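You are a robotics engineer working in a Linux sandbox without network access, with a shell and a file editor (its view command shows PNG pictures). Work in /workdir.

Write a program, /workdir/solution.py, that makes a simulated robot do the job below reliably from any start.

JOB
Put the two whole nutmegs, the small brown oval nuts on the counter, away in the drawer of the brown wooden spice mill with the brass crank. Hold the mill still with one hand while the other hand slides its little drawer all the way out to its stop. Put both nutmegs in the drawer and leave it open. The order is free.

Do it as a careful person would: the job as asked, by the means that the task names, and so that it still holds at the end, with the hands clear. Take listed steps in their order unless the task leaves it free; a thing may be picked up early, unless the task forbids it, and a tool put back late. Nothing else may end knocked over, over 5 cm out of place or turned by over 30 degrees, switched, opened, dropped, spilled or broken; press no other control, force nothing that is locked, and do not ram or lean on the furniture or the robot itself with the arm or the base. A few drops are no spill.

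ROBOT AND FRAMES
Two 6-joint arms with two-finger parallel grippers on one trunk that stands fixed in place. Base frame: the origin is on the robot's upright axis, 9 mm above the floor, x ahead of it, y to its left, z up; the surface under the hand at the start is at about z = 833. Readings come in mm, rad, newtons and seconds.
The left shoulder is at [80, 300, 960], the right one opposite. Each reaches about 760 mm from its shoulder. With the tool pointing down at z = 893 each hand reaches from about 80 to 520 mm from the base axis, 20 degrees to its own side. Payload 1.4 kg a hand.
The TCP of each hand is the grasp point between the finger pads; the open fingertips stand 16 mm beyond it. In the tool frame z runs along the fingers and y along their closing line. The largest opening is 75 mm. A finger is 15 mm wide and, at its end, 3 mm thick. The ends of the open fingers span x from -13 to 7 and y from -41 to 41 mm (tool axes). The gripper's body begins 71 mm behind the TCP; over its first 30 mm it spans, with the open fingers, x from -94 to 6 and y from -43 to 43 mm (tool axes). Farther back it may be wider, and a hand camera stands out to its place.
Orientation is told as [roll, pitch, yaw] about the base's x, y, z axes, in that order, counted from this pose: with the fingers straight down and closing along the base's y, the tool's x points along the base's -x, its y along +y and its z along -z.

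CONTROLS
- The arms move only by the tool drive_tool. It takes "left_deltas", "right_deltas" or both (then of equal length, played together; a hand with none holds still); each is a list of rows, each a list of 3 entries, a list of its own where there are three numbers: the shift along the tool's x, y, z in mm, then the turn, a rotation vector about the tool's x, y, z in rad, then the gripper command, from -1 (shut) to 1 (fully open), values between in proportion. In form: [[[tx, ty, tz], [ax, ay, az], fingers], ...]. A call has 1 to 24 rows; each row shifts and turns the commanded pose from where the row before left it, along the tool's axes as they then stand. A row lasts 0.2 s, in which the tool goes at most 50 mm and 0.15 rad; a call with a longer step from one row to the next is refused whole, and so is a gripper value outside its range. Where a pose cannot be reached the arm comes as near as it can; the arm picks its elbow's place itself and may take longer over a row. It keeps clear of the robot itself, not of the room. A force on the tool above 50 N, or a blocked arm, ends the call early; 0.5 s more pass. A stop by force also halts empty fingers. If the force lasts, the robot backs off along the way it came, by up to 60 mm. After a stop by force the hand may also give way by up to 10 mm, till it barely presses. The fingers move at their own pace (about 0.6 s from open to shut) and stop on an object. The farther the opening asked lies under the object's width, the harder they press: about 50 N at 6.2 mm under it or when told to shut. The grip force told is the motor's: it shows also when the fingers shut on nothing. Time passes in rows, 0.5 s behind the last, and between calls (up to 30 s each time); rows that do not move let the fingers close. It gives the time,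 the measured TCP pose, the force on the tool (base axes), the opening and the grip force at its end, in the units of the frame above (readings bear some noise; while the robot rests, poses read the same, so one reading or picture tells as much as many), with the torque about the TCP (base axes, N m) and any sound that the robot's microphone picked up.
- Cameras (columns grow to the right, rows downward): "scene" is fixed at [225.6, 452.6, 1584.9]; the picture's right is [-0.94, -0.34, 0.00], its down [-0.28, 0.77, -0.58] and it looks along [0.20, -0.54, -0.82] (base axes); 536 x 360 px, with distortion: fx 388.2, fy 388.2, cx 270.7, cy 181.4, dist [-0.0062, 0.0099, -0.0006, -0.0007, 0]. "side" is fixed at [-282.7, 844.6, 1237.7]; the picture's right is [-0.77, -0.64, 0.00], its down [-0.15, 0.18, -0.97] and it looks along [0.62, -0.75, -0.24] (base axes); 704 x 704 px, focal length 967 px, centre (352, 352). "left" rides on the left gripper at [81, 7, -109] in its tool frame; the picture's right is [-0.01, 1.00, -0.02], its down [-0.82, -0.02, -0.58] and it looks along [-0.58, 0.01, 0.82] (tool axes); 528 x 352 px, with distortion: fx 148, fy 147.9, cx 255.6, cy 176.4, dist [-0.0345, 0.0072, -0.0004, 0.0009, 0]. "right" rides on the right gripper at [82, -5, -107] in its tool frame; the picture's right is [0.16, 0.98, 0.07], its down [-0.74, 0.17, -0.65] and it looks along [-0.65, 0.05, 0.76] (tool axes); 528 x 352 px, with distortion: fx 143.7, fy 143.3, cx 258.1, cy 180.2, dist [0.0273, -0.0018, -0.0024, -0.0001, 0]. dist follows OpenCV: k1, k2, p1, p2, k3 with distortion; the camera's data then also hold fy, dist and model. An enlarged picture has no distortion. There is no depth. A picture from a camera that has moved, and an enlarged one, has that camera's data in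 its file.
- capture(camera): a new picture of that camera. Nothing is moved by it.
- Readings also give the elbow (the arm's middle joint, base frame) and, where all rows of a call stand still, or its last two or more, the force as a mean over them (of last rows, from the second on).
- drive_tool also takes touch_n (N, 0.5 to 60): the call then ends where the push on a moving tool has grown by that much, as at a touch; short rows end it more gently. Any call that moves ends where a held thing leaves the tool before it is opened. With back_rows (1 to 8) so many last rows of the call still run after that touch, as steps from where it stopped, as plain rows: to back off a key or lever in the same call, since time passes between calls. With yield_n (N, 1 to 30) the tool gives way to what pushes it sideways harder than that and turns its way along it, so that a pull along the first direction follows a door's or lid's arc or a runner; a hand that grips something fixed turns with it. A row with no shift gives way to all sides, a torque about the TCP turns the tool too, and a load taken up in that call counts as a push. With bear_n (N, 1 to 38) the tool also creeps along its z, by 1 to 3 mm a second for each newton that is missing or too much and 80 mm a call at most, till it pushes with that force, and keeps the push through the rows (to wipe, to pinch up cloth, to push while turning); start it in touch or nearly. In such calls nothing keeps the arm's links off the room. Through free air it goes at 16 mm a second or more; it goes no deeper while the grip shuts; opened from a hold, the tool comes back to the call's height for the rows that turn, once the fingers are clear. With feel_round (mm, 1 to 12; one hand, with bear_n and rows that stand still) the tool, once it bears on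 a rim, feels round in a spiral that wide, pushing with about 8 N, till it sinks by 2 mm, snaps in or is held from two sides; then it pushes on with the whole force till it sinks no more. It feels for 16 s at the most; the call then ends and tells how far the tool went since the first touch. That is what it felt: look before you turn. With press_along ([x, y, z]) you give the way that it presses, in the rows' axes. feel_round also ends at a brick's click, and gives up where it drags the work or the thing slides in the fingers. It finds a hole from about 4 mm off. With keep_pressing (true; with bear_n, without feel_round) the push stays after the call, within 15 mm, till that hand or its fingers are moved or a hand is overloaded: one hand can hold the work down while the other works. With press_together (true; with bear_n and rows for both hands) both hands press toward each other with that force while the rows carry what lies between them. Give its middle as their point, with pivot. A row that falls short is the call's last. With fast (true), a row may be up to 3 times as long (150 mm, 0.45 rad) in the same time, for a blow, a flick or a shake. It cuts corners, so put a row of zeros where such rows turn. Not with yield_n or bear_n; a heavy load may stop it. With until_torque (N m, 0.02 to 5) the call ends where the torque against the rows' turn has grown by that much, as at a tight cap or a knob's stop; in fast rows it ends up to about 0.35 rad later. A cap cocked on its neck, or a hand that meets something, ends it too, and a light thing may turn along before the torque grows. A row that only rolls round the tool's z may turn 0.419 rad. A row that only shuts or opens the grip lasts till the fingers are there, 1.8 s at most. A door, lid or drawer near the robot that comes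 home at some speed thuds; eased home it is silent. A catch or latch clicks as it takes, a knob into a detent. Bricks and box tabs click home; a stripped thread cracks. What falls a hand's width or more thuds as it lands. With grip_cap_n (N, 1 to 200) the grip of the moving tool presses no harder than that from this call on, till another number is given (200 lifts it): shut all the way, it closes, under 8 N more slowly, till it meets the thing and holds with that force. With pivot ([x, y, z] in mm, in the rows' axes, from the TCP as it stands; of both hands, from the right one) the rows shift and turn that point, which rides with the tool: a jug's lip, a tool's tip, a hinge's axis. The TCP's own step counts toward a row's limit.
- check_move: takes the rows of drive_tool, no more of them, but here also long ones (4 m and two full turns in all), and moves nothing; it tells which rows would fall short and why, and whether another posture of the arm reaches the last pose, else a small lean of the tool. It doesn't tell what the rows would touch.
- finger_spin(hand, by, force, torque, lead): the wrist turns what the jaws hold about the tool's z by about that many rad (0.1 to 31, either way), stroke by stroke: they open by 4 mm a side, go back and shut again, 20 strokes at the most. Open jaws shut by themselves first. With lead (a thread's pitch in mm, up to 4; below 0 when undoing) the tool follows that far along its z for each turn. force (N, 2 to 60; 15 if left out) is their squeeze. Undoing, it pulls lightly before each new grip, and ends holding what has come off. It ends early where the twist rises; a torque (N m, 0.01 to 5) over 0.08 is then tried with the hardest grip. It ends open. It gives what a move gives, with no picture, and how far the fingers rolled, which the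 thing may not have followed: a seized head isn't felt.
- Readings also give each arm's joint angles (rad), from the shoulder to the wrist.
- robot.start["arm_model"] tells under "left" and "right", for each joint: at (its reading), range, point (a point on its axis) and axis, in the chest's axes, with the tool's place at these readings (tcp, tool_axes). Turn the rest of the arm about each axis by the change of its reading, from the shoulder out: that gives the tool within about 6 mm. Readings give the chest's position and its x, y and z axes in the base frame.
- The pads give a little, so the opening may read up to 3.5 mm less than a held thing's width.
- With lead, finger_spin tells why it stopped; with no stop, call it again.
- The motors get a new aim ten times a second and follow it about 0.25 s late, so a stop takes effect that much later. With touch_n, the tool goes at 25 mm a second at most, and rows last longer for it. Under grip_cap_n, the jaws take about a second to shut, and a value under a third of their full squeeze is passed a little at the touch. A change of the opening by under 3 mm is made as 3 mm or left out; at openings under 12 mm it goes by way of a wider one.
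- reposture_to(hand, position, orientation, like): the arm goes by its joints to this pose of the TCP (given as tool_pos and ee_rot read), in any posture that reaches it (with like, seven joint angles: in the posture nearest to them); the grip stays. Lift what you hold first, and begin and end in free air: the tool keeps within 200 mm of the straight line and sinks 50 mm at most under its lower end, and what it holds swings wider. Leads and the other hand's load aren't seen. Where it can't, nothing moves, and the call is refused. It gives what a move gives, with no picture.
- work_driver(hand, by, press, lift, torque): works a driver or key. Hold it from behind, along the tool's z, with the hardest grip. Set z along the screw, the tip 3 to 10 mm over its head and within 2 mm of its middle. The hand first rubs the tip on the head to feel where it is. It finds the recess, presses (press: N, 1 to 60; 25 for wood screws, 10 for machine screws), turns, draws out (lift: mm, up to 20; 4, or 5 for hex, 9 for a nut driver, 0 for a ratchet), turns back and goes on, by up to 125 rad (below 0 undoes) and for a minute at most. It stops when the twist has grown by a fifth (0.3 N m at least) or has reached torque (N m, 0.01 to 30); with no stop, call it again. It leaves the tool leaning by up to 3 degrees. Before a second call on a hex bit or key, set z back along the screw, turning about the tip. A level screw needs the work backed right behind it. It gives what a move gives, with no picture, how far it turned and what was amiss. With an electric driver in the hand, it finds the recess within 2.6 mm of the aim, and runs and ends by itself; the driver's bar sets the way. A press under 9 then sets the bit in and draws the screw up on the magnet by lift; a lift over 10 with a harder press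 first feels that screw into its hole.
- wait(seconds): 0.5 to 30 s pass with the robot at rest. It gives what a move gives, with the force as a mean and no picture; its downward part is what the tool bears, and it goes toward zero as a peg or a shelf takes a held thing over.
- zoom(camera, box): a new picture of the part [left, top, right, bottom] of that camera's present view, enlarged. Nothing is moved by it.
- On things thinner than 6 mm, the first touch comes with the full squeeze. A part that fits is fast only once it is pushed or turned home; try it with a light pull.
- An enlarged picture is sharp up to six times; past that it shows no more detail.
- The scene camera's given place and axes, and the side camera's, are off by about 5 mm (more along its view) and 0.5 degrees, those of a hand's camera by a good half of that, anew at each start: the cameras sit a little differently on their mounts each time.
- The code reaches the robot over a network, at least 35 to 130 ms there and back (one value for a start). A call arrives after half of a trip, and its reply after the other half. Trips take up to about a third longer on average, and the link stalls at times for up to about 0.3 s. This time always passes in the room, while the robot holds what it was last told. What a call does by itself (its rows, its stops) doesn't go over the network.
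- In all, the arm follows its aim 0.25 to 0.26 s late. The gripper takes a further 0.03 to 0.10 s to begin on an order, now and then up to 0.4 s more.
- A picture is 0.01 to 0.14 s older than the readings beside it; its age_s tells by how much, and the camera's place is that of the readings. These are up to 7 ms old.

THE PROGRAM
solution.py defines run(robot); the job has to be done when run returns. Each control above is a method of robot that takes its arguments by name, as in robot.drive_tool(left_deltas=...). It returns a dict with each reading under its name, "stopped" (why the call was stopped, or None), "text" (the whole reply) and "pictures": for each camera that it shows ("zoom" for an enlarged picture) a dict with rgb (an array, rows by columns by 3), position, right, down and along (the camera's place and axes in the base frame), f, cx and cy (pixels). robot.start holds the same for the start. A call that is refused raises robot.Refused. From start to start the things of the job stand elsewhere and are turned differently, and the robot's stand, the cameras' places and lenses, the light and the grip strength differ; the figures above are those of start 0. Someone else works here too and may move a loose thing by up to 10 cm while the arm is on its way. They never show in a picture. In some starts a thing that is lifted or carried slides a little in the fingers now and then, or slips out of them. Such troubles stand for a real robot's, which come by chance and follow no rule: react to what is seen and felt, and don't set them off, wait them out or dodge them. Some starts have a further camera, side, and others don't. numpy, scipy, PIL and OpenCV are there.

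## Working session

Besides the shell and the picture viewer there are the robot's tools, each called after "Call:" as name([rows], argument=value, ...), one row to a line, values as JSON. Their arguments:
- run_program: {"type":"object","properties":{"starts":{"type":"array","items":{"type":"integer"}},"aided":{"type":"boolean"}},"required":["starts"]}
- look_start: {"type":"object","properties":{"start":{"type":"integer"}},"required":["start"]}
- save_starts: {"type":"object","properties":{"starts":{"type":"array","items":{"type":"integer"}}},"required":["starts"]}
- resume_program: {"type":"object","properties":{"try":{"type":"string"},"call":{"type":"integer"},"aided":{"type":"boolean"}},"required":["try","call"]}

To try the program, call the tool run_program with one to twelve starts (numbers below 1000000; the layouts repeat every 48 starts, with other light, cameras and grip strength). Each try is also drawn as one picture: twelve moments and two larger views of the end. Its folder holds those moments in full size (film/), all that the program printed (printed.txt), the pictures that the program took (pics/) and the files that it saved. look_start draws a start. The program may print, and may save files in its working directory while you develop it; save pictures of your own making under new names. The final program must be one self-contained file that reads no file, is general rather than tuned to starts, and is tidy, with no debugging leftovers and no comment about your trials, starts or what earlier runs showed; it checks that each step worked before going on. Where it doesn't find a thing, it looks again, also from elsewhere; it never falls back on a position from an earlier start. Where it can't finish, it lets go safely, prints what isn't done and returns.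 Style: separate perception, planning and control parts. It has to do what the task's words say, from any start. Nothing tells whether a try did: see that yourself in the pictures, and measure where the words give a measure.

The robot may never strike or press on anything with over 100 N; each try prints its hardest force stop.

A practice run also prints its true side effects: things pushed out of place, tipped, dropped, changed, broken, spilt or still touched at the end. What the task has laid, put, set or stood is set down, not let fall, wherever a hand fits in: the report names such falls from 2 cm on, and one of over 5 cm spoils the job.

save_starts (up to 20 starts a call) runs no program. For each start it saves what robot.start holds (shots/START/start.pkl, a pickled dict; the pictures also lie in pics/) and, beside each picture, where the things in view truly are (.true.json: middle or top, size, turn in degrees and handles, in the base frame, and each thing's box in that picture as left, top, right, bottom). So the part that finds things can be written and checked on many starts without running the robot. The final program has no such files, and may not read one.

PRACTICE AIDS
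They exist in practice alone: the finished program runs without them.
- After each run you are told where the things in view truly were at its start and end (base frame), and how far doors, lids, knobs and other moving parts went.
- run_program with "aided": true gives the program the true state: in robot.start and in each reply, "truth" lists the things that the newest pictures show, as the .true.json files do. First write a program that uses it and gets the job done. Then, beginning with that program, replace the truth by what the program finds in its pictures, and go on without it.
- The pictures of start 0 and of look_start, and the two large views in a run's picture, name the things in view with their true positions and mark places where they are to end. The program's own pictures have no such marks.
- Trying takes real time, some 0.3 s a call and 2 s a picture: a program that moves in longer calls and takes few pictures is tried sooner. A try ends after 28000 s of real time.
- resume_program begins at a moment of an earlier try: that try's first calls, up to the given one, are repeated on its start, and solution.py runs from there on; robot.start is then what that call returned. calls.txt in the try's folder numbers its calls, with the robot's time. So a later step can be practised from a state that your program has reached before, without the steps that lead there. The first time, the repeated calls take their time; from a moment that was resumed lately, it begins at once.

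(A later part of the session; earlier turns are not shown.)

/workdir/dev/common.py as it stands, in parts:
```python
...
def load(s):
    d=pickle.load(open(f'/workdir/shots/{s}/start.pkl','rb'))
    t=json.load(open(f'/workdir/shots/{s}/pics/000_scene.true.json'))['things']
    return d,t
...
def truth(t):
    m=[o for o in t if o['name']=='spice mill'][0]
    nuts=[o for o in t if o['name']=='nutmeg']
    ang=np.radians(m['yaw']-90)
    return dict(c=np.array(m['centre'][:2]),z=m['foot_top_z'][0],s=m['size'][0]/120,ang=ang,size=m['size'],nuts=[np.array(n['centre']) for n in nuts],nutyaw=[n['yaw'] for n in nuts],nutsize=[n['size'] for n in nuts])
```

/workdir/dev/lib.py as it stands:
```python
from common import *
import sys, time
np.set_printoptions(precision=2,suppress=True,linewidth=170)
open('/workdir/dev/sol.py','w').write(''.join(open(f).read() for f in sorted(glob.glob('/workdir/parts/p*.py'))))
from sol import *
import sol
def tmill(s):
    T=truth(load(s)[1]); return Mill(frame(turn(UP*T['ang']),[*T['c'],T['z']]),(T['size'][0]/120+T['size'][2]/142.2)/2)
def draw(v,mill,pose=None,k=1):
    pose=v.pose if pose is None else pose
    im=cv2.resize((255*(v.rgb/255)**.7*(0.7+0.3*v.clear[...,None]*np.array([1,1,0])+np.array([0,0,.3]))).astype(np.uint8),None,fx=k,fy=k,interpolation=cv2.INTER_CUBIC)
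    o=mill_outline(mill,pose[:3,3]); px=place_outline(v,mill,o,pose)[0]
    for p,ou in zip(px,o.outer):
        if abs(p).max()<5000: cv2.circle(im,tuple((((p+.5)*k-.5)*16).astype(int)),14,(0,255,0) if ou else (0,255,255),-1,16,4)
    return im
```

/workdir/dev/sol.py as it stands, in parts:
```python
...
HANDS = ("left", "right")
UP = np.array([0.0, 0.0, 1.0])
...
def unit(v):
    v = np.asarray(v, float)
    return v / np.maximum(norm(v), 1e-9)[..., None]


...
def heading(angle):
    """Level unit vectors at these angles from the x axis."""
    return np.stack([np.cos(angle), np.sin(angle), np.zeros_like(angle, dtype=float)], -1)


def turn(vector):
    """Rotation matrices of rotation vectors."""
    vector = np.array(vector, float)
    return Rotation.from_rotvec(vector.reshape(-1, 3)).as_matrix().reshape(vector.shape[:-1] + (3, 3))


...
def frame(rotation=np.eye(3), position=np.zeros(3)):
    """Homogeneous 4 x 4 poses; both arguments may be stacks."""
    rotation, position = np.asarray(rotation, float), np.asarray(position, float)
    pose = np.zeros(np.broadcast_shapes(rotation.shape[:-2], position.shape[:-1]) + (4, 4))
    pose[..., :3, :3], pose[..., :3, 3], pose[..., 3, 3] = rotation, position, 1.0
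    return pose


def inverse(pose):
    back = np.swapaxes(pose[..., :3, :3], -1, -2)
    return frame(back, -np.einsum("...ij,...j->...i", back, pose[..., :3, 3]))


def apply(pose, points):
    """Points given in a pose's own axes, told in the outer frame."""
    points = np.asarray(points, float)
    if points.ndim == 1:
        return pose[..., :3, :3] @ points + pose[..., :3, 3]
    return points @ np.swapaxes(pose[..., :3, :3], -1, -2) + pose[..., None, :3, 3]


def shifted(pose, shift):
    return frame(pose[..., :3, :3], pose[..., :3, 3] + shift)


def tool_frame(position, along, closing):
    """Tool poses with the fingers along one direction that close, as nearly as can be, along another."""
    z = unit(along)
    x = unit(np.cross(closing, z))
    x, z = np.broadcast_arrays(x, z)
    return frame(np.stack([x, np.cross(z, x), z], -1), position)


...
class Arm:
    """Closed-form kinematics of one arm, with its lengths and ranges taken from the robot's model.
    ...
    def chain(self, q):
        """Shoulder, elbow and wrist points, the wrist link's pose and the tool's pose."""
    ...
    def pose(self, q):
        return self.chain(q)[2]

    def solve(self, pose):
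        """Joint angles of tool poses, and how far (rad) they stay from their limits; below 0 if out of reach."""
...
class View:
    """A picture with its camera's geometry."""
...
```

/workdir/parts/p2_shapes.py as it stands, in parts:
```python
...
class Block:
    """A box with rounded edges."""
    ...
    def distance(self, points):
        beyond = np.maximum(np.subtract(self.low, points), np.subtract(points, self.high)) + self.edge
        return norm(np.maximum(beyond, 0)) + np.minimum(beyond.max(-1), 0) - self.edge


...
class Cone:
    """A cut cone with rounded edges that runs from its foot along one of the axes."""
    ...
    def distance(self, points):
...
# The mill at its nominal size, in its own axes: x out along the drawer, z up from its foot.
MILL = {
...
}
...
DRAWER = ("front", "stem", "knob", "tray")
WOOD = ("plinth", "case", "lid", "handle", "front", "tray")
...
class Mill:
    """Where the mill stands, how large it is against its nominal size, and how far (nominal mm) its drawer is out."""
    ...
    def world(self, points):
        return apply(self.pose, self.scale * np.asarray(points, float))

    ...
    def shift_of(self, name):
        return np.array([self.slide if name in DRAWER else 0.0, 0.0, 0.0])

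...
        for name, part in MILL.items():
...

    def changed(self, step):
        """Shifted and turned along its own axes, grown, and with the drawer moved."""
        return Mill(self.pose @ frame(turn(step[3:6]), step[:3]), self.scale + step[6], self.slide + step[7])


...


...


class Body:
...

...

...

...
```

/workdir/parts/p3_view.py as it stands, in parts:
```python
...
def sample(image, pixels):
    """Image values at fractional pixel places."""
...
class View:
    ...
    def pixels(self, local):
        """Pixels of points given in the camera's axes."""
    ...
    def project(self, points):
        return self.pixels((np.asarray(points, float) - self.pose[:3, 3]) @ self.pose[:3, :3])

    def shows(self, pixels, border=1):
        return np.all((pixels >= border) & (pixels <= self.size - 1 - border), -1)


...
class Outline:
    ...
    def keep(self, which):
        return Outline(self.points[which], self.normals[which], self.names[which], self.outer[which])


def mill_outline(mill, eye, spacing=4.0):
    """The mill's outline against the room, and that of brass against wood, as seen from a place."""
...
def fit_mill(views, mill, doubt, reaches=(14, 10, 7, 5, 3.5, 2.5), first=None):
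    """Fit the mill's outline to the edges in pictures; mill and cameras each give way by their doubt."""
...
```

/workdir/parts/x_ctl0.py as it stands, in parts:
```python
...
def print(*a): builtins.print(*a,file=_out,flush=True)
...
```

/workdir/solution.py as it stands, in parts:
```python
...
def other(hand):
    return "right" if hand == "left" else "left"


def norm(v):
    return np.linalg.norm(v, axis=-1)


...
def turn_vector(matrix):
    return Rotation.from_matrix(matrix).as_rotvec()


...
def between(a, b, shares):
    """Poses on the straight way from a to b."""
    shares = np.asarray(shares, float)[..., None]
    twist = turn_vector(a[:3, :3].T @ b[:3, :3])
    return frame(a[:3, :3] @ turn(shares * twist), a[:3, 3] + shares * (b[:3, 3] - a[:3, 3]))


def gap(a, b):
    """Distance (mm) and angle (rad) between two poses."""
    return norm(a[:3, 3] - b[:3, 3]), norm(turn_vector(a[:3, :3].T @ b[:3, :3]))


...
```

```bash
cd /workdir; ls parts dev; python3 - <<'E'
import re
p='/workdir/parts/p2_shapes.py'
s=open(p).read()
a=s.index('MILL = {'); b=s.index('DRAWER = (')
s=s[:a]+'''MILL = {
    "plinth": Block((-60, -60, 0), (60, 60, 9), 3.1),
    "case": Block((-50.7, -50.7, 6), (50.7, 50.7, 82)),
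    "lid": Block((-55.4, -55.4, 79), (55.4, 55.4, 88), 3.5),
    "hopper": Cone((0, 0, 88), 2, 37.8, (22.3, 42.3), 0.7),
    "post": Block((-45.4, -2.7, 120), (-40.4, 2.7, 141.3)),
    "bar": Block((-45.4, -2.7, 136.7), (0, 2.7, 141.3)),
    "hub": Cone((0, 0, 144), 2, 12.3, (11, 11), 1.5),
    "crank": Block((-6, 0, 149.4), (6, 65, 155.6), 1.5),
    "handle": Cone((0, 65, 155.6), 2, 34.4, (10.9, 12.8), 2.0),
    "front": Block((49, -41, 10), (55.4, 41, 50.2), 1.5),
    "tray": Block((-32, -37, 11), (50, 37, 46)),
    "stem": Cone((54, 0, 30.3), 0, 15, (4.7, 4.7), 0.5),
    "knob": Cone((68, 0, 30.3), 0, 9.7, (10, 10), 3.0),
}
'''+s[b:]
s=s.replace('''    def changed(self, step):''','''    def distance(self, points, skip=()):
        """Distance (mm) of points from the mill; hopper and drawer are hollow."""
        local = self.local(points)
        nearest = Block((-60, -60, 0), (78 + self.slide, 78, 190), 0.0).distance(local)
        close = nearest < 70
        found = np.full(close.sum(), np.inf)
        for name, part in MILL.items():
            if name not in skip:
                within = local[close] - self.shift_of(name)
                solid = part.distance(within)
                found = np.minimum(found, np.maximum(solid, -HOLLOWS[name].distance(within)) if name in HOLLOWS else solid)
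        nearest[close] = found
        return nearest * self.scale

    def changed(self, step):''')
s=s.replace('DRAWER = (','''HOLLOWS = {"hopper": Cone((0, 0, 100), 2, 76, (27, 67)), "tray": Block((-30, -34, 15), (46, 34, 120))}
TRAVEL = 64.3
DRAWER = (''')
s+='''
def balls(xs, ys, zs, radius):
    return [(x, y, z, radius) for x in np.atleast_1d(xs) for y in np.atleast_1d(ys) for z in np.atleast_1d(zs)]


# Balls (x, y, z, radius) that fill a finger (y from its pad), the rest of the hand, and the wrist link.
FINGER = np.array(balls([-4, 4], 2, 14, 2.0) + balls([-11, -4, 4], 2.5, 6, 2.5) + balls([-19, -8, 3], 3, -3, 3.0)
                  + balls([-28, -13, 2], 4.5, -13, 4.5) + balls([-38, -19, 0], 7.5, -24, 6.0)
                  + balls([-55, -37, -19, -2], 10.5, -37, 8.0) + balls([-84, -64, -44, -24, -4], 13.5, -54, 11.0))
PALM = np.array(balls([-83, -57, -31, -5], [-32, -11, 11, 32], -75, 13.0) + balls(-82, 0, -96, 16.0)
                + balls(-44, 0, [-105, -135, -165], 31.0) + balls([0, 20, 40, 60], 0, -122, 9.0))
WRIST = np.array(balls([-45, -62], 0, 0, 35.0) + balls(-42, 0, -35, 32.0) + balls(0, [-20, 20], [-74, -48], 34.0))


class Body:
    """The shape of one arm with its hand and camera, as balls."""

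    def __init__(self, arm, camera):
        self.arm = arm
        self.camera = camera
        self.palm = np.vstack([PALM, [*apply(camera, [0, 0, -12]), 18.0]])

    def hand(self, width):
        """Centres, in the tool's axes, and radii of the hand's balls; the fingers come first."""
        finger = FINGER + [0, width / 2, 0, 0]
        both = np.vstack([finger, finger * [1, -1, 1, 1], self.palm])
        return both[:, :3], both[:, 3]

    def balls(self, q, width):
        """Centres, in the base frame, and radii of all balls at these joint angles."""
        joints, wrist, tool = self.arm.chain(q)
        shoulder, elbow, end = (joints[..., k, None, :] for k in range(3))
        side = heading(np.asarray(q)[..., 0, None] + np.pi / 2)
        knuckle = elbow + 58 * np.cross(unit(end - elbow), side) + 14 * unit(end - elbow)
        shares = np.linspace(0, 1, 7)[:-1, None]
        centres, radii = self.hand(width)
        return (np.concatenate([apply(tool, centres), apply(wrist, WRIST[:, :3]), knuckle + shares * (end - knuckle),
                                elbow + shares * (shoulder - elbow)], -2),
                np.concatenate([radii, WRIST[:, 3], [52, 44, 38, 36, 36, 36], [52, 42, 40, 40, 40, 40]]))

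'''
open(p,'w').write(s)
E
cat > dev/feas.py <<'E'
from lib import *
d=load(0)[0]
FD=np.diag([-1.,1,-1])
B={}
for h in HANDS:
    T=frame(Rotation.from_euler("xyz", d[h + "_ee_rot"]).as_matrix() @ FD, d[h + "_tool_pos"])
    B[h]=Body(Arm(d['arm_model'][h],np.array(d['chest position'])),inverse(T)@View(d['pictures'][h]).pose)
def grid(*a): return [g.ravel() for g in np.meshgrid(*a,indexing='ij')]
R=np.radians
def hand_clear(T,w,mill,skip=(),floor=True):
    c,r=B['left'].hand(w); P=apply(T,c)
    m=np.where(np.arange(len(r))<2*len(FINGER),1+np.clip(-c[:,2],0,99)*0.07,7)
    a=(mill.distance(P,skip)-r-m).min(-1)
    return np.minimum(a,(P[...,2]-mill.pose[2,3]-r-m).min(-1)) if floor else a
def rims(s):
    az,lean,flip=grid(R(np.arange(-180,180,7.5)),R(np.arange(-60,61,10)),[1,-1])
    r=heading(az); t=np.cross(UP,r); a=R(28)
    down=-np.cos(a)*UP-np.sin(a)*r; n=np.cos(a)*r-np.sin(a)*UP
    T=tool_frame(s*(41.5*r+125.8*UP)+6*down,np.cos(lean)[:,None]*down+np.sin(lean)[:,None]*t,flip[:,None]*n)
    m=Mill(frame(),s)
    ok=np.all([hand_clear(T@frame(position=[0,0,-k]),22,m)>0 for k in (0,15,30)],0)
    return T[ok],np.degrees(np.c_[az,lean,flip])[ok]
def knobs(s):
    el,az,roll=grid(R(np.arange(0,91,7.5)),R(np.arange(-105,106,7.5)),R(np.arange(0,360,15)))
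    z=-np.cos(el)[:,None]*heading(az)-np.sin(el)[:,None]*UP
    T=tool_frame(s*np.array([73,0,30.3]),z,heading(az+np.pi/2))@frame(turn(roll[:,None]*UP),[0,0,-6])
    skew=np.degrees(np.arcsin(abs(T[:,0,1]))); T=T[skew<10]; par=np.degrees(np.c_[el,az,roll])[skew<10]
    ok=hand_clear(T,38,Mill(frame(),s))>0
    return T[ok],par[ok]
def drops(s):
    el,az,roll=grid(R(np.arange(15,91,7.5)),R(np.arange(-180,180,10)),R(np.arange(0,360,15)))
    z=-np.cos(el)[:,None]*heading(az)-np.sin(el)[:,None]*UP
    out=[];pp=[]
    for fall in (3,15,35):
        T=tool_frame(s*np.array([88,0,24])+fall*UP,z,heading(az+np.pi/2))@frame(turn(roll[:,None]*UP),[0,0,-7])
        ok=hand_clear(T,28,Mill(frame(),s,TRAVEL))>0
        out.append(T[ok]); pp.append(np.c_[np.degrees(np.c_[el,az,roll]),el*0+fall][ok])
    return np.concatenate(out),np.concatenate(pp)
def picks(s):
    el,az,roll=grid(R(np.arange(15,91,5)),R(np.arange(-180,180,10)),R(np.arange(0,360,10)))
    z=-np.cos(el)[:,None]*heading(az)-np.sin(el)[:,None]*UP
    T=tool_frame(s*np.array([0,0,10]),z,heading(az+np.pi/2))@frame(turn(roll[:,None]*UP),[0,0,-7])
    c,r=B['left'].hand(36); P=apply(T,c)
    ok=(P[...,2]-r-np.where(r>12,6,-1.5)).min(-1)>0
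    return T[ok],np.degrees(np.c_[el,az,roll])[ok]
if __name__=='__main__':
  cache={}
  for st in range(48):
    m=tmill(st); s=1.02 if m.scale<1.08 else 1.14
    if s not in cache:
        cache[s]=rims(s),knobs(s),drops(s),picks(s); print([len(c[0]) for c in cache[s]]); print(sorted(set(np.round(cache[s][0][1][:,0]).astype(int).tolist())))
    (Tr,pr),(Tk,pk),(Td,pd),(Tp,pp)=cache[s]
    line='%2d'%st
    for h in HANDS:
        A=B[h].arm; ok=lambda T:A.solve(T)[1]>0.06
        r=ok(m.pose@Tr)&ok(shifted(m.pose@Tr,25*UP))
        k=ok(m.pose@Tk)&ok(m.pose@shifted(Tk,[TRAVEL*s+10,0,0]))
        dd=ok(m.pose@Td)&ok(shifted(m.pose@Td,35*UP))
        line+=' | %s rim %3d lean %3s knob %3d drop %4d fall %2s nuts'%(h[0],r.sum(),int(abs(pr[r,1]).min()+.5) if r.any() else '-',k.sum(),dd.sum(),int(pd[dd,3].min()) if dd.any() else '-')
        for n in truth(load(st)[1])['nuts']:
            p=ok(shifted(Tp,[n[0],n[1],m.pose[2,3]])); line+=' %2s'%(int(pp[p,0].max()+.5) if p.any() else '-')
    print(line)
E
cd dev; time python3 feas.py
```

```text
dev:
a.py
calib.py
common.py
lib.py
out.txt
sol.py
t_kin.py

parts:
e1.py
e2.py
p0_head.py
p1_kin.py
p2_shapes.py
p3_view.py
x_ctl0.py
[386, 179, 2388, 4248]
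[-158, -150, -142, -135, -128, -120, -112, -105, -98, -90, -82, -75, -68, -60, -53, -45, -38, -30, -22, -15, -7, 0, 7, 15, 22, 30, 38, 45, 53, 60, 68, 112, 120, 128, 135, 142]
 0 | l rim  38 lean   0 knob  84 drop  429 fall 15 nuts 85 90 | r rim  31 lean   0 knob   6 drop  127 fall 35 nuts 65 60
 1 | l rim  76 lean  10 knob  46 drop  484 fall 15 nuts 65 90 | r rim 123 lean   0 knob  55 drop 1082 fall 15 nuts  -  -
 2 | l rim  30 lean   0 knob  70 drop  373 fall 15 nuts 85 90 | r rim  21 lean   0 knob   0 drop   40 fall 35 nuts  - 80
[399, 207, 2086, 6012]
[-165, -158, -150, -142, -135, -128, -120, -112, -105, -98, -90, -82, -75, -68, -60, -53, -45, -38, -30, -22, -15, -7, 0, 7, 15, 22, 30, 38, 45, 53, 60, 68, 112, 120, 128, 135]
 3 | l rim  95 lean   0 knob   4 drop   23 fall 35 nuts 55 90 | r rim   0 lean   - knob   0 drop    0 fall  - nuts  -  -
 4 | l rim  20 lean  40 knob   0 drop    0 fall  - nuts 50 80 | r rim 134 lean   0 knob   5 drop   86 fall 35 nuts  - 55
 5 | l rim  13 lean  60 knob  20 drop   39 fall 35 nuts 55 75 | r rim 117 lean   0 knob  59 drop  674 fall 15 nuts  -  -
 6 | l rim  20 lean   0 knob   4 drop   38 fall 35 nuts 75 80 | r rim   0 lean   - knob   0 drop    0 fall  - nuts  -  -
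 7 | l rim  78 lean  10 knob  46 drop  484 fall 15 nuts 90 55 | r rim 143 lean   0 knob  38 drop 1271 fall 15 nuts 80 50
 8 | l rim   1 lean  60 knob   0 drop    0 fall  - nuts 45 90 | r rim  99 lean   0 knob   0 drop   22 fall 35 nuts 45 85
 9 | l rim   0 lean   - knob   0 drop    0 fall  - nuts  -  - | r rim 119 lean   0 knob   5 drop   55 fall 35 nuts 50 80
10 | l rim   0 lean   - knob   0 drop    4 fall 35 nuts 65 90 | r rim  87 lean   0 knob   0 drop   48 fall 35 nuts 45 85
11 | l rim   0 lean   - knob   0 drop    0 fall  - nuts  -  - | r rim  25 lean   0 knob   1 drop   27 fall 35 nuts 55 80
12 | l rim 121 lean   0 knob  69 drop  318 fall 15 nuts 90 85 | r rim   0 lean   - knob  16 drop   18 fall 35 nuts  -  -
13 | l rim   0 lean   - knob   0 drop    0 fall  - nuts 55 50 | r rim  55 lean   0 knob   0 drop    0 fall  - nuts 40 40
14 | l rim 117 lean   0 knob  77 drop  506 fall 15 nuts 90 85 | r rim   0 lean   - knob   0 drop    0 fall  - nuts  -  -
15 | l rim   0 lean   - knob   0 drop    0 fall  - nuts 70 90 | r rim 108 lean   0 knob   0 drop   13 fall 35 nuts 50 90
16 | l rim   0 lean   - knob  47 drop  122 fall 35 nuts 40 80 | r rim  10 lean  40 knob  81 drop  214 fall 35 nuts  - 50
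17 | l rim   0 lean   - knob   8 drop   31 fall 35 nuts 85 80 | r rim  41 lean   0 knob   3 drop   83 fall 35 nuts 45 85
18 | l rim 104 lean   0 knob  78 drop  341 fall 15 nuts 65 85 | r rim   0 lean   - knob   0 drop    0 fall  - nuts  -  -
19 | l rim   0 lean   - knob   0 drop    0 fall  - nuts  - 40 | r rim  16 lean  40 knob  71 drop  355 fall 15 nuts  - 80
20 | l rim  20 lean   0 knob   2 drop   26 fall 35 nuts 50 90 | r rim   0 lean   - knob   0 drop    0 fall  - nuts  -  -
21 | l rim  40 lean   0 knob   0 drop    0 fall  - nuts  - 90 | r rim 146 lean   0 knob  12 drop  143 fall 35 nuts  - 60
22 | l rim  47 lean   0 knob  60 drop  549 fall 15 nuts 90 90 | r rim   6 lean   0 knob  14 drop  118 fall 35 nuts 55 55
23 | l rim   5 lean  50 knob  24 drop   92 fall 35 nuts 75 55 | r rim  53 lean   0 knob   0 drop    0 fall  - nuts  - 40
24 | l rim   0 lean   - knob   8 drop    0 fall  - nuts 50 75 | r rim  45 lean  40 knob  56 drop  690 fall 15 nuts  - 75
25 | l rim  86 lean   0 knob   0 drop    5 fall 35 nuts 80 85 | r rim 203 lean   0 knob 100 drop  754 fall 15 nuts  - 60
26 | l rim   0 lean   - knob   4 drop   42 fall 35 nuts 60 90 | r rim  56 lean   0 knob   0 drop   13 fall 35 nuts 45 85
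27 | l rim 144 lean   0 knob  56 drop  692 fall 15 nuts 90 85 | r rim   0 lean   - knob  16 drop    0 fall  - nuts  -  -
28 | l rim  60 lean   0 knob   0 drop    0 fall  - nuts 75 75 | r rim   0 lean   - knob   0 drop    0 fall  - nuts  -  -
29 | l rim  30 lean  40 knob  55 drop  621 fall 15 nuts  - 90 | r rim  53 lean   0 knob  69 drop  533 fall 15 nuts  - 45
30 | l rim   9 lean   0 knob   0 drop    5 fall 35 nuts 90 80 | r rim 105 lean   0 knob   0 drop   77 fall 35 nuts  - 80
31 | l rim  14 lean  50 knob   0 drop    0 fall  - nuts 50 75 | r rim 116 lean   0 knob   9 drop   84 fall 35 nuts  -  -
32 | l rim   5 lean  50 knob  45 drop  185 fall 35 nuts 85 80 | r rim  37 lean   0 knob   7 drop  125 fall 35 nuts 90 80
33 | l rim   9 lean  50 knob  82 drop  254 fall 35 nuts  - 70 | r rim   0 lean   - knob   5 drop   26 fall 35 nuts  -  -
34 | l rim   1 lean  60 knob   0 drop    0 fall  - nuts 90 90 | r rim  49 lean   0 knob   0 drop    0 fall  - nuts 80 90
35 | l rim  46 lean  40 knob  60 drop  269 fall 15 nuts 90 90 | r rim 173 lean   0 knob  40 drop 1363 fall 15 nuts 45 90
36 | l rim  98 lean   0 knob  55 drop  903 fall 15 nuts 45 45 | r rim  28 lean   0 knob  27 drop  284 fall 15 nuts  - 55
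37 | l rim   0 lean   - knob   0 drop    0 fall  - nuts  -  - | r rim 138 lean   0 knob  40 drop  221 fall 35 nuts 80 75
38 | l rim   0 lean   - knob   0 drop    0 fall  - nuts  -  - | r rim  25 lean  20 knob   0 drop    0 fall  - nuts 65 65
39 | l rim   0 lean   - knob  29 drop   57 fall 35 nuts  - 40 | r rim   5 lean  60 knob  50 drop  275 fall 35 nuts  -  -
40 | l rim  45 lean  30 knob  59 drop  591 fall 15 nuts 75 90 | r rim   0 lean   - knob   0 drop    0 fall  - nuts  -  -
41 | l rim 105 lean   0 knob  20 drop   79 fall 35 nuts 90 85 | r rim   0 lean   - knob   0 drop    0 fall  - nuts  -  -
42 | l rim 132 lean   0 knob  55 drop 1008 fall 15 nuts 85 90 | r rim  82 lean   0 knob  93 drop  957 fall 15 nuts 55 90
43 | l rim  81 lean   0 knob  59 drop  702 fall 15 nuts 75 90 | r rim   0 lean   - knob   0 drop    0 fall  - nuts  -  -
44 | l rim   0 lean   - knob  29 drop   18 fall 35 nuts 80 80 | r rim  53 lean  40 knob  58 drop  653 fall 15 nuts  -  -
45 | l rim   0 lean   - knob  37 drop   57 fall 35 nuts  -  - | r rim  18 lean  40 knob  88 drop  344 fall 15 nuts  -  -
46 | l rim  10 lean  60 knob  17 drop   51 fall 35 nuts 55 85 | r rim 170 lean   0 knob  55 drop  999 fall 15 nuts 50 80
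47 | l rim   0 lean   - knob   0 drop    0 fall  - nuts  -  - | r rim  33 lean  20 knob   0 drop    0 fall  - nuts 75 85/workdir/dev/feas.py:27: RuntimeWarning: invalid value encountered in arcsin
  skew=np.degrees(np.arcsin(abs(T[:,0,1]))); T=T[skew<10]; par=np.degrees(np.c_[el,az,roll])[skew<10]

real	0m9.814s
user	0m9.111s
sys	0m0.658s
```

```bash
cd /workdir; cat >> parts/p3_view.py <<'E'

def contrast(view, mill, outline, poses, shade):
    """For each camera pose, how much more of the shade lies just inside the mill's outline than just outside."""
    to_camera = inverse(poses)
    inner, outer = (view.pixels(apply(to_camera, mill.world(outline.points + step * outline.normals)))
                    for step in (-3.0, 4.5))
    usable = view.shows(inner) * view.shows(outer) * sample(view.clear, inner) * sample(view.clear, outer)
    return np.sum(usable * (sample(shade, inner) - sample(shade, outer)), -1) / (usable.sum(-1) + 0.3 * usable.shape[-1] + 1)


def grid(*axes):
    """All combinations of the values, one flat array for each axis."""
    return [values.ravel() for values in np.meshgrid(*axes, indexing="ij")]


def rough_turn(view, mill):
    """The turn of the camera, within its doubt, that lays the mill's outline best over the picture."""
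    outline = mill_outline(mill, view.pose[:3, 3], 7.0)
    steps = np.linspace(-2.4, 2.4, 21)
    turns = np.stack(grid(steps, steps, [-1.5, -0.75, 0, 0.75, 1.5]), -1)
    score = contrast(view, mill, outline.keep(outline.outer), view.pose @ frame(turn(turns * view.doubt[3:])), view.brown)
    return turns[np.argmax(score - 0.004 * norm(turns) ** 2)] * view.doubt[3:]

E
python3 - <<'E'
p='/workdir/parts/p3_view.py'
s=open(p).read()
s=s.replace('''    def shows(self''','''    def hide(self, centres, radii):
        """Mark what these balls cover as not seen."""
        local = apply(inverse(self.pose), centres)
        circle = heading(np.arange(14) * np.pi / 7)
        for centre, radius in zip(local, radii):
            if norm(centre) > 1.05 * radius and centre[2] > 0:
                axes = tool_frame(centre, centre, [0.6, 0.8, 0])
                rim = apply(axes, circle * radius / np.sqrt(1 - (radius / norm(centre)) ** 2))
                rim[:, 2] = np.maximum(rim[:, 2], 0.1 * norm(rim))
                cv2.fillPoly(self.clear, [np.round(self.pixels(rim)).astype(np.int32)], 0.0)

    def shows(self''')
open(p,'w').write(s)
E
cat > parts/p6_path.py <<'E'

JOINT_WEIGHT = np.array([1.0, 1.0, 0.8, 0.5, 0.4, 0.25])


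def joint_gap(a, b):
    return norm((a - b) * JOINT_WEIGHT)


def joint_line(a, b, step=0.025):
    return np.linspace(a, b, int(joint_gap(a, b) / step) + 2)


def find_path(arm, start, goal, clearance, margin=25.0, rounds=400):
    """Joint waypoints from start to goal that keep a margin, less near the ends if these are tight; None if none is found."""
    at_start, at_goal = clearance(np.array([start, goal])) - 2.0
    random = np.random.default_rng(0)

    def free(line):
        wanted = np.minimum(at_start + 45 * joint_gap(line, start), at_goal + 45 * joint_gap(line, goal))
        return clearance(line) >= np.minimum(wanted, margin)

    def grow(tree, target):
        branch = min(tree, key=lambda nodes: joint_gap(nodes[-1], target))
        line = joint_line(branch[-1], target)
        count = np.cumprod(free(line)).sum()
        if count == len(line) or count > 3:
            tree.append(branch + [line[count - 1 if count == len(line) else count - 2]])
        return count == len(line)

    trees = [[start]], [[goal]]
    for attempt in range(rounds):
        near, far = trees[attempt % 2], trees[1 - attempt % 2]
        if grow(far, near[-1][-1]):
            break
        spread = min(0.12 + 0.01 * attempt, 0.6) / np.sqrt(JOINT_WEIGHT)
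        target = start + random.random() * (goal - start) + spread * random.normal([0, -0.6, 0, 0, 0, 0])
        grow(far, np.clip(target, arm.low + 0.15, arm.high - 0.15))
    else:
        return None
    path = trees[0][-1] + trees[1][-1][-2::-1]
    for _ in range(30 if len(path) > 2 else 0):
        i, j = np.sort(random.choice(len(path) - 1, 2, replace=False))
        a, b = (path[k] + random.random() * (path[k + 1] - path[k]) for k in (i, j))
        if free(joint_line(a, b)).all():
            path = path[:i + 1] + [a, b] + path[j + 1:]
    return path

E
cat > parts/p8_rig.py <<'E'

# ----------------------------------------------------------------------------------------------
# Control
# ----------------------------------------------------------------------------------------------

FULL_OPENING = 75.0


class Rig:
    """The robot's arms and cameras: keeps track of the commanded poses and of where the hands truly are."""

    def __init__(self, robot):
        self.robot = robot
        self.state = robot.start
        chest = np.array(self.state["chest position"])
        self.aim = {hand: self.reading(hand) for hand in HANDS}
        self.bodies = {hand: Body(Arm(self.state["arm_model"][hand], chest),
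                                  inverse(self.aim[hand]) @ View(self.state["pictures"][hand]).pose) for hand in HANDS}
        self.opening = {hand: FULL_OPENING for hand in HANDS}
        self.error = {hand: frame() for hand in HANDS}

    def reading(self, hand):
        """The tool's pose as the motors tell it."""
        axes = Rotation.from_euler("xyz", self.state[hand + "_ee_rot"]).as_matrix() * [-1, 1, -1]
        return frame(axes, self.state[hand + "_tool_pos"])

    def pose(self, hand):
        """The tool's pose as corrected by the last look."""
        return self.reading(hand) @ self.error[hand]

    def joints(self, hand):
        return self.bodies[hand].arm.solve(self.reading(hand))[0]

    def width(self, hand):
        return self.state[hand + "_width"]

    def force(self, hand):
        return np.array(self.state[hand + "_contact_force"])

    def balls(self, hand):
        return self.bodies[hand].balls(self.joints(hand), self.width(hand))

    def play(self, hand, aims, **options):
        """Command these poses, one a row. False if the robot stopped or fell short."""
        grip = float(np.clip(2 * self.opening[hand] / FULL_OPENING - 1, -1, 1))
        for first in range(0, len(aims), 24):
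            rows = []
            for aim in aims[first:first + 24]:
                step = inverse(self.aim[hand]) @ aim
                rows.append([step[:3, 3].tolist(), turn_vector(step[:3, :3]).tolist(), grip])
                self.aim[hand] = aim
            self.state = self.robot.drive_tool(**{hand + "_deltas": rows}, **options)
            if self.state["stopped"] or "out of reach" in self.state["text"]:
                self.aim[hand] = self.reading(hand)
                return False
        return True

    def sweep(self, hand, aims, pace, **options):
        """Run through closely spaced poses at up to pace mm a row, easing in and out."""
        aims = np.concatenate([self.aim[hand][None], aims])
        steps = inverse(aims[:-1]) @ aims[1:]
        cost = np.maximum(norm(steps[:, :3, 3]) / pace, norm(turn_vector(steps[:, :3, :3])) / min(pace / 200, 0.13))
        done = np.concatenate([[0], np.cumsum(cost + 1e-6)])
        count = int(np.ceil(done[-1])) + (2 if done[-1] > 1.5 else 0)
        speed = np.minimum(np.minimum(np.arange(count) + 1, count - np.arange(count)), 3)
        places = np.interp(np.cumsum(speed) / speed.sum() * done[-1], done, np.arange(len(aims)))
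        index = np.minimum(places.astype(int), len(aims) - 2)
        return self.play(hand, [between(aims[k], aims[k + 1], at - k) for k, at in zip(index, places)], **options)

    def shift(self, hand, start, end, pace=10.0, **options):
        """Move the commanded pose in a straight line, by as much as lies between two true poses."""
        way = between(start, end, np.linspace(0, 1, 9)[1:])
        return self.sweep(hand, way @ inverse(start) @ self.aim[hand], pace, **options)

    def move(self, hand, target, pace=10.0, within=1.5, tries=3):
        """Go straight to a true pose, then work off what the soft joints leave."""
        self.shift(hand, self.pose(hand), target, pace)
        for _ in range(tries - 1):
            distance, angle = gap(self.pose(hand), target)
            if (distance < within and angle < 0.02) or distance > 20:
                break
            self.shift(hand, self.pose(hand), between(self.pose(hand), target, 0.8), pace)
        return gap(self.pose(hand), target)[0]

    def follow(self, hand, path, pace=35.0):
        """Run along joint waypoints."""
        line = np.concatenate([joint_line(a, b, 0.01)[1:] for a, b in zip(path, path[1:])])
        return self.sweep(hand, self.bodies[hand].arm.pose(line), pace)

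    def fingers(self, hand, opening, **options):
        self.opening[hand] = opening
        self.play(hand, [self.aim[hand]] * 3, **options)
        return self.width(hand)

    def view(self, camera, box=None):
        """A new picture, enlarged if a box is given, with the robot's own arms masked out."""
        if box is None:
            picture = self.robot.capture(camera=camera)["pictures"][camera]
        else:
            picture = self.robot.zoom(camera=camera, box=[int(edge) for edge in box])["pictures"]["zoom"]
        view = View(picture, (12.0, 0.06)) if camera in HANDS else View(picture)
        for hand in HANDS:
            centres, radii = self.balls(hand)
            view.hide(centres, radii + (4 if hand == camera else 14))
        return view

E
cat > parts/x_dbg.py <<'E'

import pickle, builtins, time
np.set_printoptions(precision=1,suppress=True,linewidth=200)
_out=open("out.txt","w")
def say(*a): builtins.print(*a,file=_out,flush=True)
def things(r):
    T=r['truth']; return T['things'] if isinstance(T,dict) else T
def true_mill(r):
    m=[o for o in things(r) if o['name']=='spice mill'][0]
    return Mill(frame(turn(UP*np.radians(m['yaw']-90)),[*m['centre'][:2],m['foot_top_z'][0]]),(m['size'][0]/120+m['size'][2]/142.2)/2)
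class Spy:
    def __init__(s,robot): s.r=robot; s.start=robot.start; s.Refused=robot.Refused; s.log=[('start',{},robot.start)]; s.last=None
    def __getattr__(s,name):
        def call(**kw):
            R=getattr(s.r,name)(**kw); s.log.append((name,kw,R)); s.last=R
            if name=='drive_tool':
                for h in HANDS:
                    if h+'_deltas' in kw:
                        extra=[l for l in R['text'].split('\n') if not l.startswith(('t:','left_','right_','chest')) and 'joints allow' not in l]
                        say('   #%d %s n%d t%.0f'%(len(s.log)-1,h[0],len(kw[h+'_deltas']),R['t']),np.array(R[h+'_tool_pos']),'F',np.array(R[h+'_contact_force']),'w',R[h+'_width'],int(R[h+'_grip_force']),' | '.join(extra)[:260])
            else: say('   #%d'%(len(s.log)-1),name,kw if name!='check_move' else '')
            return R
        return call
    def save(s): pickle.dump(s.log,open('log.pkl','wb'))
    def truth(s):
        if 'truth' in s.last: say('   TRUE',[(o['name'][-6:],o['centre'],o.get('yaw'),o.get('tilt'),o.get('now')) for o in things(s.last) if ('mill' in o['name'] or 'nutmeg' in o['name']) and 'centre' in o])
E
cat > parts/e3.py <<'E'
R_=np.radians
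def run(robot):
    robot=Spy(robot)
    try: main(robot)
    finally: robot.save()
def main(robot):
    rig=Rig(robot); mill=true_mill(robot.start); s=mill.scale; z0=mill.pose[2,3]; S={'mill':mill}
    def clear(h):
        oc,orad=rig.balls(other(h))
        def f(q):
            c,r=rig.bodies[h].balls(q,rig.width(h))
            d=np.minimum(S['mill'].distance(c),c[...,2]-z0)-r
            return np.minimum(d.min(-1),(norm(c[...,::3,None,:]-oc[::2])-r[::3,None]-orad[::2]).min((-1,-2))-10)
        return f
    def travel(h,T):
        A=rig.bodies[h].arm; q,sl=A.solve(T@inverse(rig.error[h]))
        p=find_path(A,rig.joints(h),q,clear(h)); say('travel',h,sl,None if p is None else len(p))
        if p is not None: rig.follow(h,p)
    def look(h,doubt=np.zeros(8)):
        v=rig.view(h); read=v.pose.copy(); v.pose=rig.pose(h)@rig.bodies[h].camera
        F=fit_mill([v],S['mill'],doubt,first=np.r_[np.zeros(11),rough_turn(v,S['mill'])])
        E=inverse(rig.reading(h))@F.poses[0]@inverse(rig.bodies[h].camera)
        say('look',h,F.shares*100,F.counts,E[:3,3],np.degrees(turn_vector(E[:3,:3])))
        if F.shares[0]>.5: rig.error[h]=E
    def zoom(cam='scene'):
        v=View(robot.start['pictures'][cam]); c=S['mill'].world([20,0,90]); p=v.project(c); r=v.focal[0]*150/norm(c-v.pose[:3,3])
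        rig.view(cam,[*np.maximum(p-r,0),*np.minimum(p+r,v.size)]); robot.truth()
    rng=np.random.default_rng(1)
    for h in HANDS:
        A=rig.bodies[h].arm; home=shifted(rig.pose(h),[-60,0,80])
        n=0
        while n<9:
            q=rng.uniform(A.low+.2,A.high-.2); T=A.pose(q); C=T@rig.bodies[h].camera; l=apply(inverse(C),mill.world([0,0,70]))
            if 150<l[2]<300 and abs(l[0])<.5*l[2] and -.6*l[2]<l[1]<-.15*l[2] and C[2,3]>z0+120 and clear(h)(q[None])[0]>30:
                rig.opening[h]=[75,40,20][n%3]
                travel(h,T@rig.error[h]); look(h); n+=1
        rig.error[h]=frame(); travel(h,home)
    h='right'; A=rig.bodies[h].arm
    az,lean,flip=grid(R_(np.arange(-180,180,7.5)),R_(np.arange(-60,61,10)),[1,-1])
    r=heading(az); t=np.cross(UP,r); a=R_(28)
    down=-np.cos(a)*UP-np.sin(a)*r; n=np.cos(a)*r-np.sin(a)*UP
    T=mill.pose@tool_frame(s*(41.5*r+125.8*UP)+6*down,np.cos(lean)[:,None]*down+np.sin(lean)[:,None]*t,flip[:,None]*n)
    back=frame(position=[0,0,-50])
    c,rad=rig.bodies[h].hand(22)
    cl=np.min([(mill.distance(apply(T@frame(position=[0,0,-k]),c),('hopper',))-rad).min(-1) for k in (0,15,30)],0)
    sl=np.min([A.solve(X)[1] for X in (T,T@back,shifted(T,40*UP))],0)
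    k=np.argmax(np.minimum(cl,8)/8+np.minimum(sl,.2)*10-abs(lean)); say('grip',np.degrees([az[k],lean[k]]),flip[k],cl[k],sl[k]); G=T[k]
    rig.opening[h]=22
    travel(h,G@back); look(h); rig.move(h,G@frame(position=[0,0,-35])); look(h)
    say(rig.move(h,G,6)); look(h); zoom()
    rig.fingers(h,0); zoom(); look(h)
    G=rig.pose(h)
    rig.move(h,shifted(G,30*UP),5); zoom(); zoom('side')
    rig.view(h)
    D=frame(position=[-60,-20,30])@mill.pose@frame(turn(UP*R_(40)))@inverse(mill.pose)
    say(A.solve(D@G))
    rig.move(h,D@G,10); zoom(); robot.wait(seconds=20); zoom();rig.view(h)
    rig.move(h,shifted(D@G,-30*UP),5,tries=1); zoom()
    S['mill']=mill=true_mill(robot.last); mill.pose[2,3]=z0
    h='left'; A=rig.bodies[h].arm
    el,az,roll=grid(R_(np.arange(0,91,7.5)),R_(np.arange(-105,106,7.5)),R_(np.arange(0,360,15)))
    z=-np.cos(el)[:,None]*heading(az)-np.sin(el)[:,None]*UP
    T=tool_frame(s*np.array([73,0,30.3]),z,heading(az+np.pi/2))@frame(turn(roll[:,None]*UP),[0,0,-6])
    T=mill.pose@T[abs(T[:,0,1])<.1]; u=mill.pose[:3,0]
    sl=np.min([A.solve(X)[1] for X in (T,T@back,shifted(T,80*u))],0)
    cl=clear(h)(A.solve(T)[0]); k=np.argmax(np.minimum(cl,8)/8+np.minimum(sl,.2)*10-abs(T[:,2,1])); K=T[k]; say('knob',cl[k],sl[k],K[:3,2])
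    rig.opening[h]=40
    travel(h,shifted(K,45*u+10*UP)); look(h); rig.move(h,shifted(K,25*u)); look(h); rig.move(h,K,6); look(h)
    rig.fingers(h,0); zoom()
    for i in range(9):
        rig.shift(h,K,shifted(K,10*u),4); robot.truth(); say('lag',(rig.aim[h]-rig.reading(h))[:3,3]@u,'F',rig.force(h)@u,rig.force('right')@u)
    zoom(); zoom('side'); rig.view(h)
    rig.shift(h,K,shifted(K,-10*u),4)
    rig.fingers(h,40); rig.move(h,shifted(rig.pose(h),35*u+30*UP)); rig.view(h)
    rig.fingers('right',22); rig.move('right',rig.pose('right')@back); zoom(); zoom('side')
E
cat parts/p*.py parts/x_dbg.py parts/e3.py > solution.py
```

```text
(no output)
```

Call:
run_program(starts=[2], aided=true)

```text
start 2: the program ran to its end; ended at 172 s after 99 calls; force stops 0; side effects: none; picture: runs/007_start2/film.png
truly, at the start (base frame, mm): spice mill middle [517.0, -65.0, 935.0], turned 164.0 degrees; spice mill drawer middle [523.0, -46.0, 889.0], slid to 0.0 (shut 0.0, open 66.0); nutmeg middle [586.0, 168.0, 872.0], turned -65.0 degrees; spice mill drawer top [519.0, -60.0, 880.0], turned 164.0 degrees; nutmeg middle [469.0, 84.0, 872.0], turned -95.0 degrees; bag of nuts middle [564.0, 540.0, 958.0], turned -40.0 degrees; wide drawer cabinet top drawer middle [633.0, 323.0, 714.0], slid to 0.0 (shut 0.0, open 491.0); spice mill crank middle [472.0, -53.0, 1031.0], turned to 0.0 degrees (shut 0.0, open 360.0); open-bay cabinet drawer middle [658.0, -288.0, 714.0], slid to 0.0 (shut 0.0, open 491.0); strawberry middle [652.0, -494.0, 880.0], turned -158.0 degrees; strawberry middle [639.0, -540.0, 880.0], turned 72.0 degrees; berry dish middle [684.0, -517.0, 875.0], turned 2.0 degrees; strawberry middle [701.0, -493.0, 881.0], turned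 -22.0 degrees; strawberry middle [681.0, -542.0, 881.0], turned 120.0 degrees; strawberry middle [725.0, -535.0, 878.0], turned 85.0 degrees; salt bottle middle [375.0, 724.0, 957.0], turned -108.0 degrees
truly, at the end (base frame, mm): spice mill middle [451.0, -85.0, 935.0], turned -163.0 degrees; spice mill drawer middle [426.0, -3.0, 889.0], slid to 66.0 (shut 0.0, open 66.0); nutmeg middle [586.0, 168.0, 872.0], turned -65.0 degrees; spice mill drawer top [430.0, -16.0, 880.0], turned -163.0 degrees; nutmeg middle [469.0, 84.0, 872.0], turned -95.0 degrees; spice mill crank middle [405.0, -97.0, 1031.0], turned to -2.1 degrees (shut 0.0, open 360.0); wide drawer cabinet top drawer middle [633.0, 323.0, 714.0], slid to 0.0 (shut 0.0, open 491.0)
truly, parts that move: spice mill drawer slides from 0 (shut) to 66 (open) mm: 0 at the start, 0 to 66.1 on the way, 66 at the end; wide drawer cabinet top drawer slides from 0 (shut) to 491 (open) mm: 0 at the start, 0 to 0 on the way, 0 at the end; spice mill crank turns from 0 (shut) to 360 (open) degrees: 0 at the start, -2.1 to 0.1 on the way, -2.1 at the end; open-bay cabinet drawer slides from 0 (shut) to 491 (open) mm: 0 at the start, 0 to 0 on the way, 0 at the end; blender speed dial turns from 0 (shut) to 120 (open) degrees: 0 at the start, 0 to 0 on the way, 0 at the end; rice cooker cook button slides from 0 (shut) to 1 (open) mm: -0 at the start, -0 to -0 on the way, -0 at the end
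```

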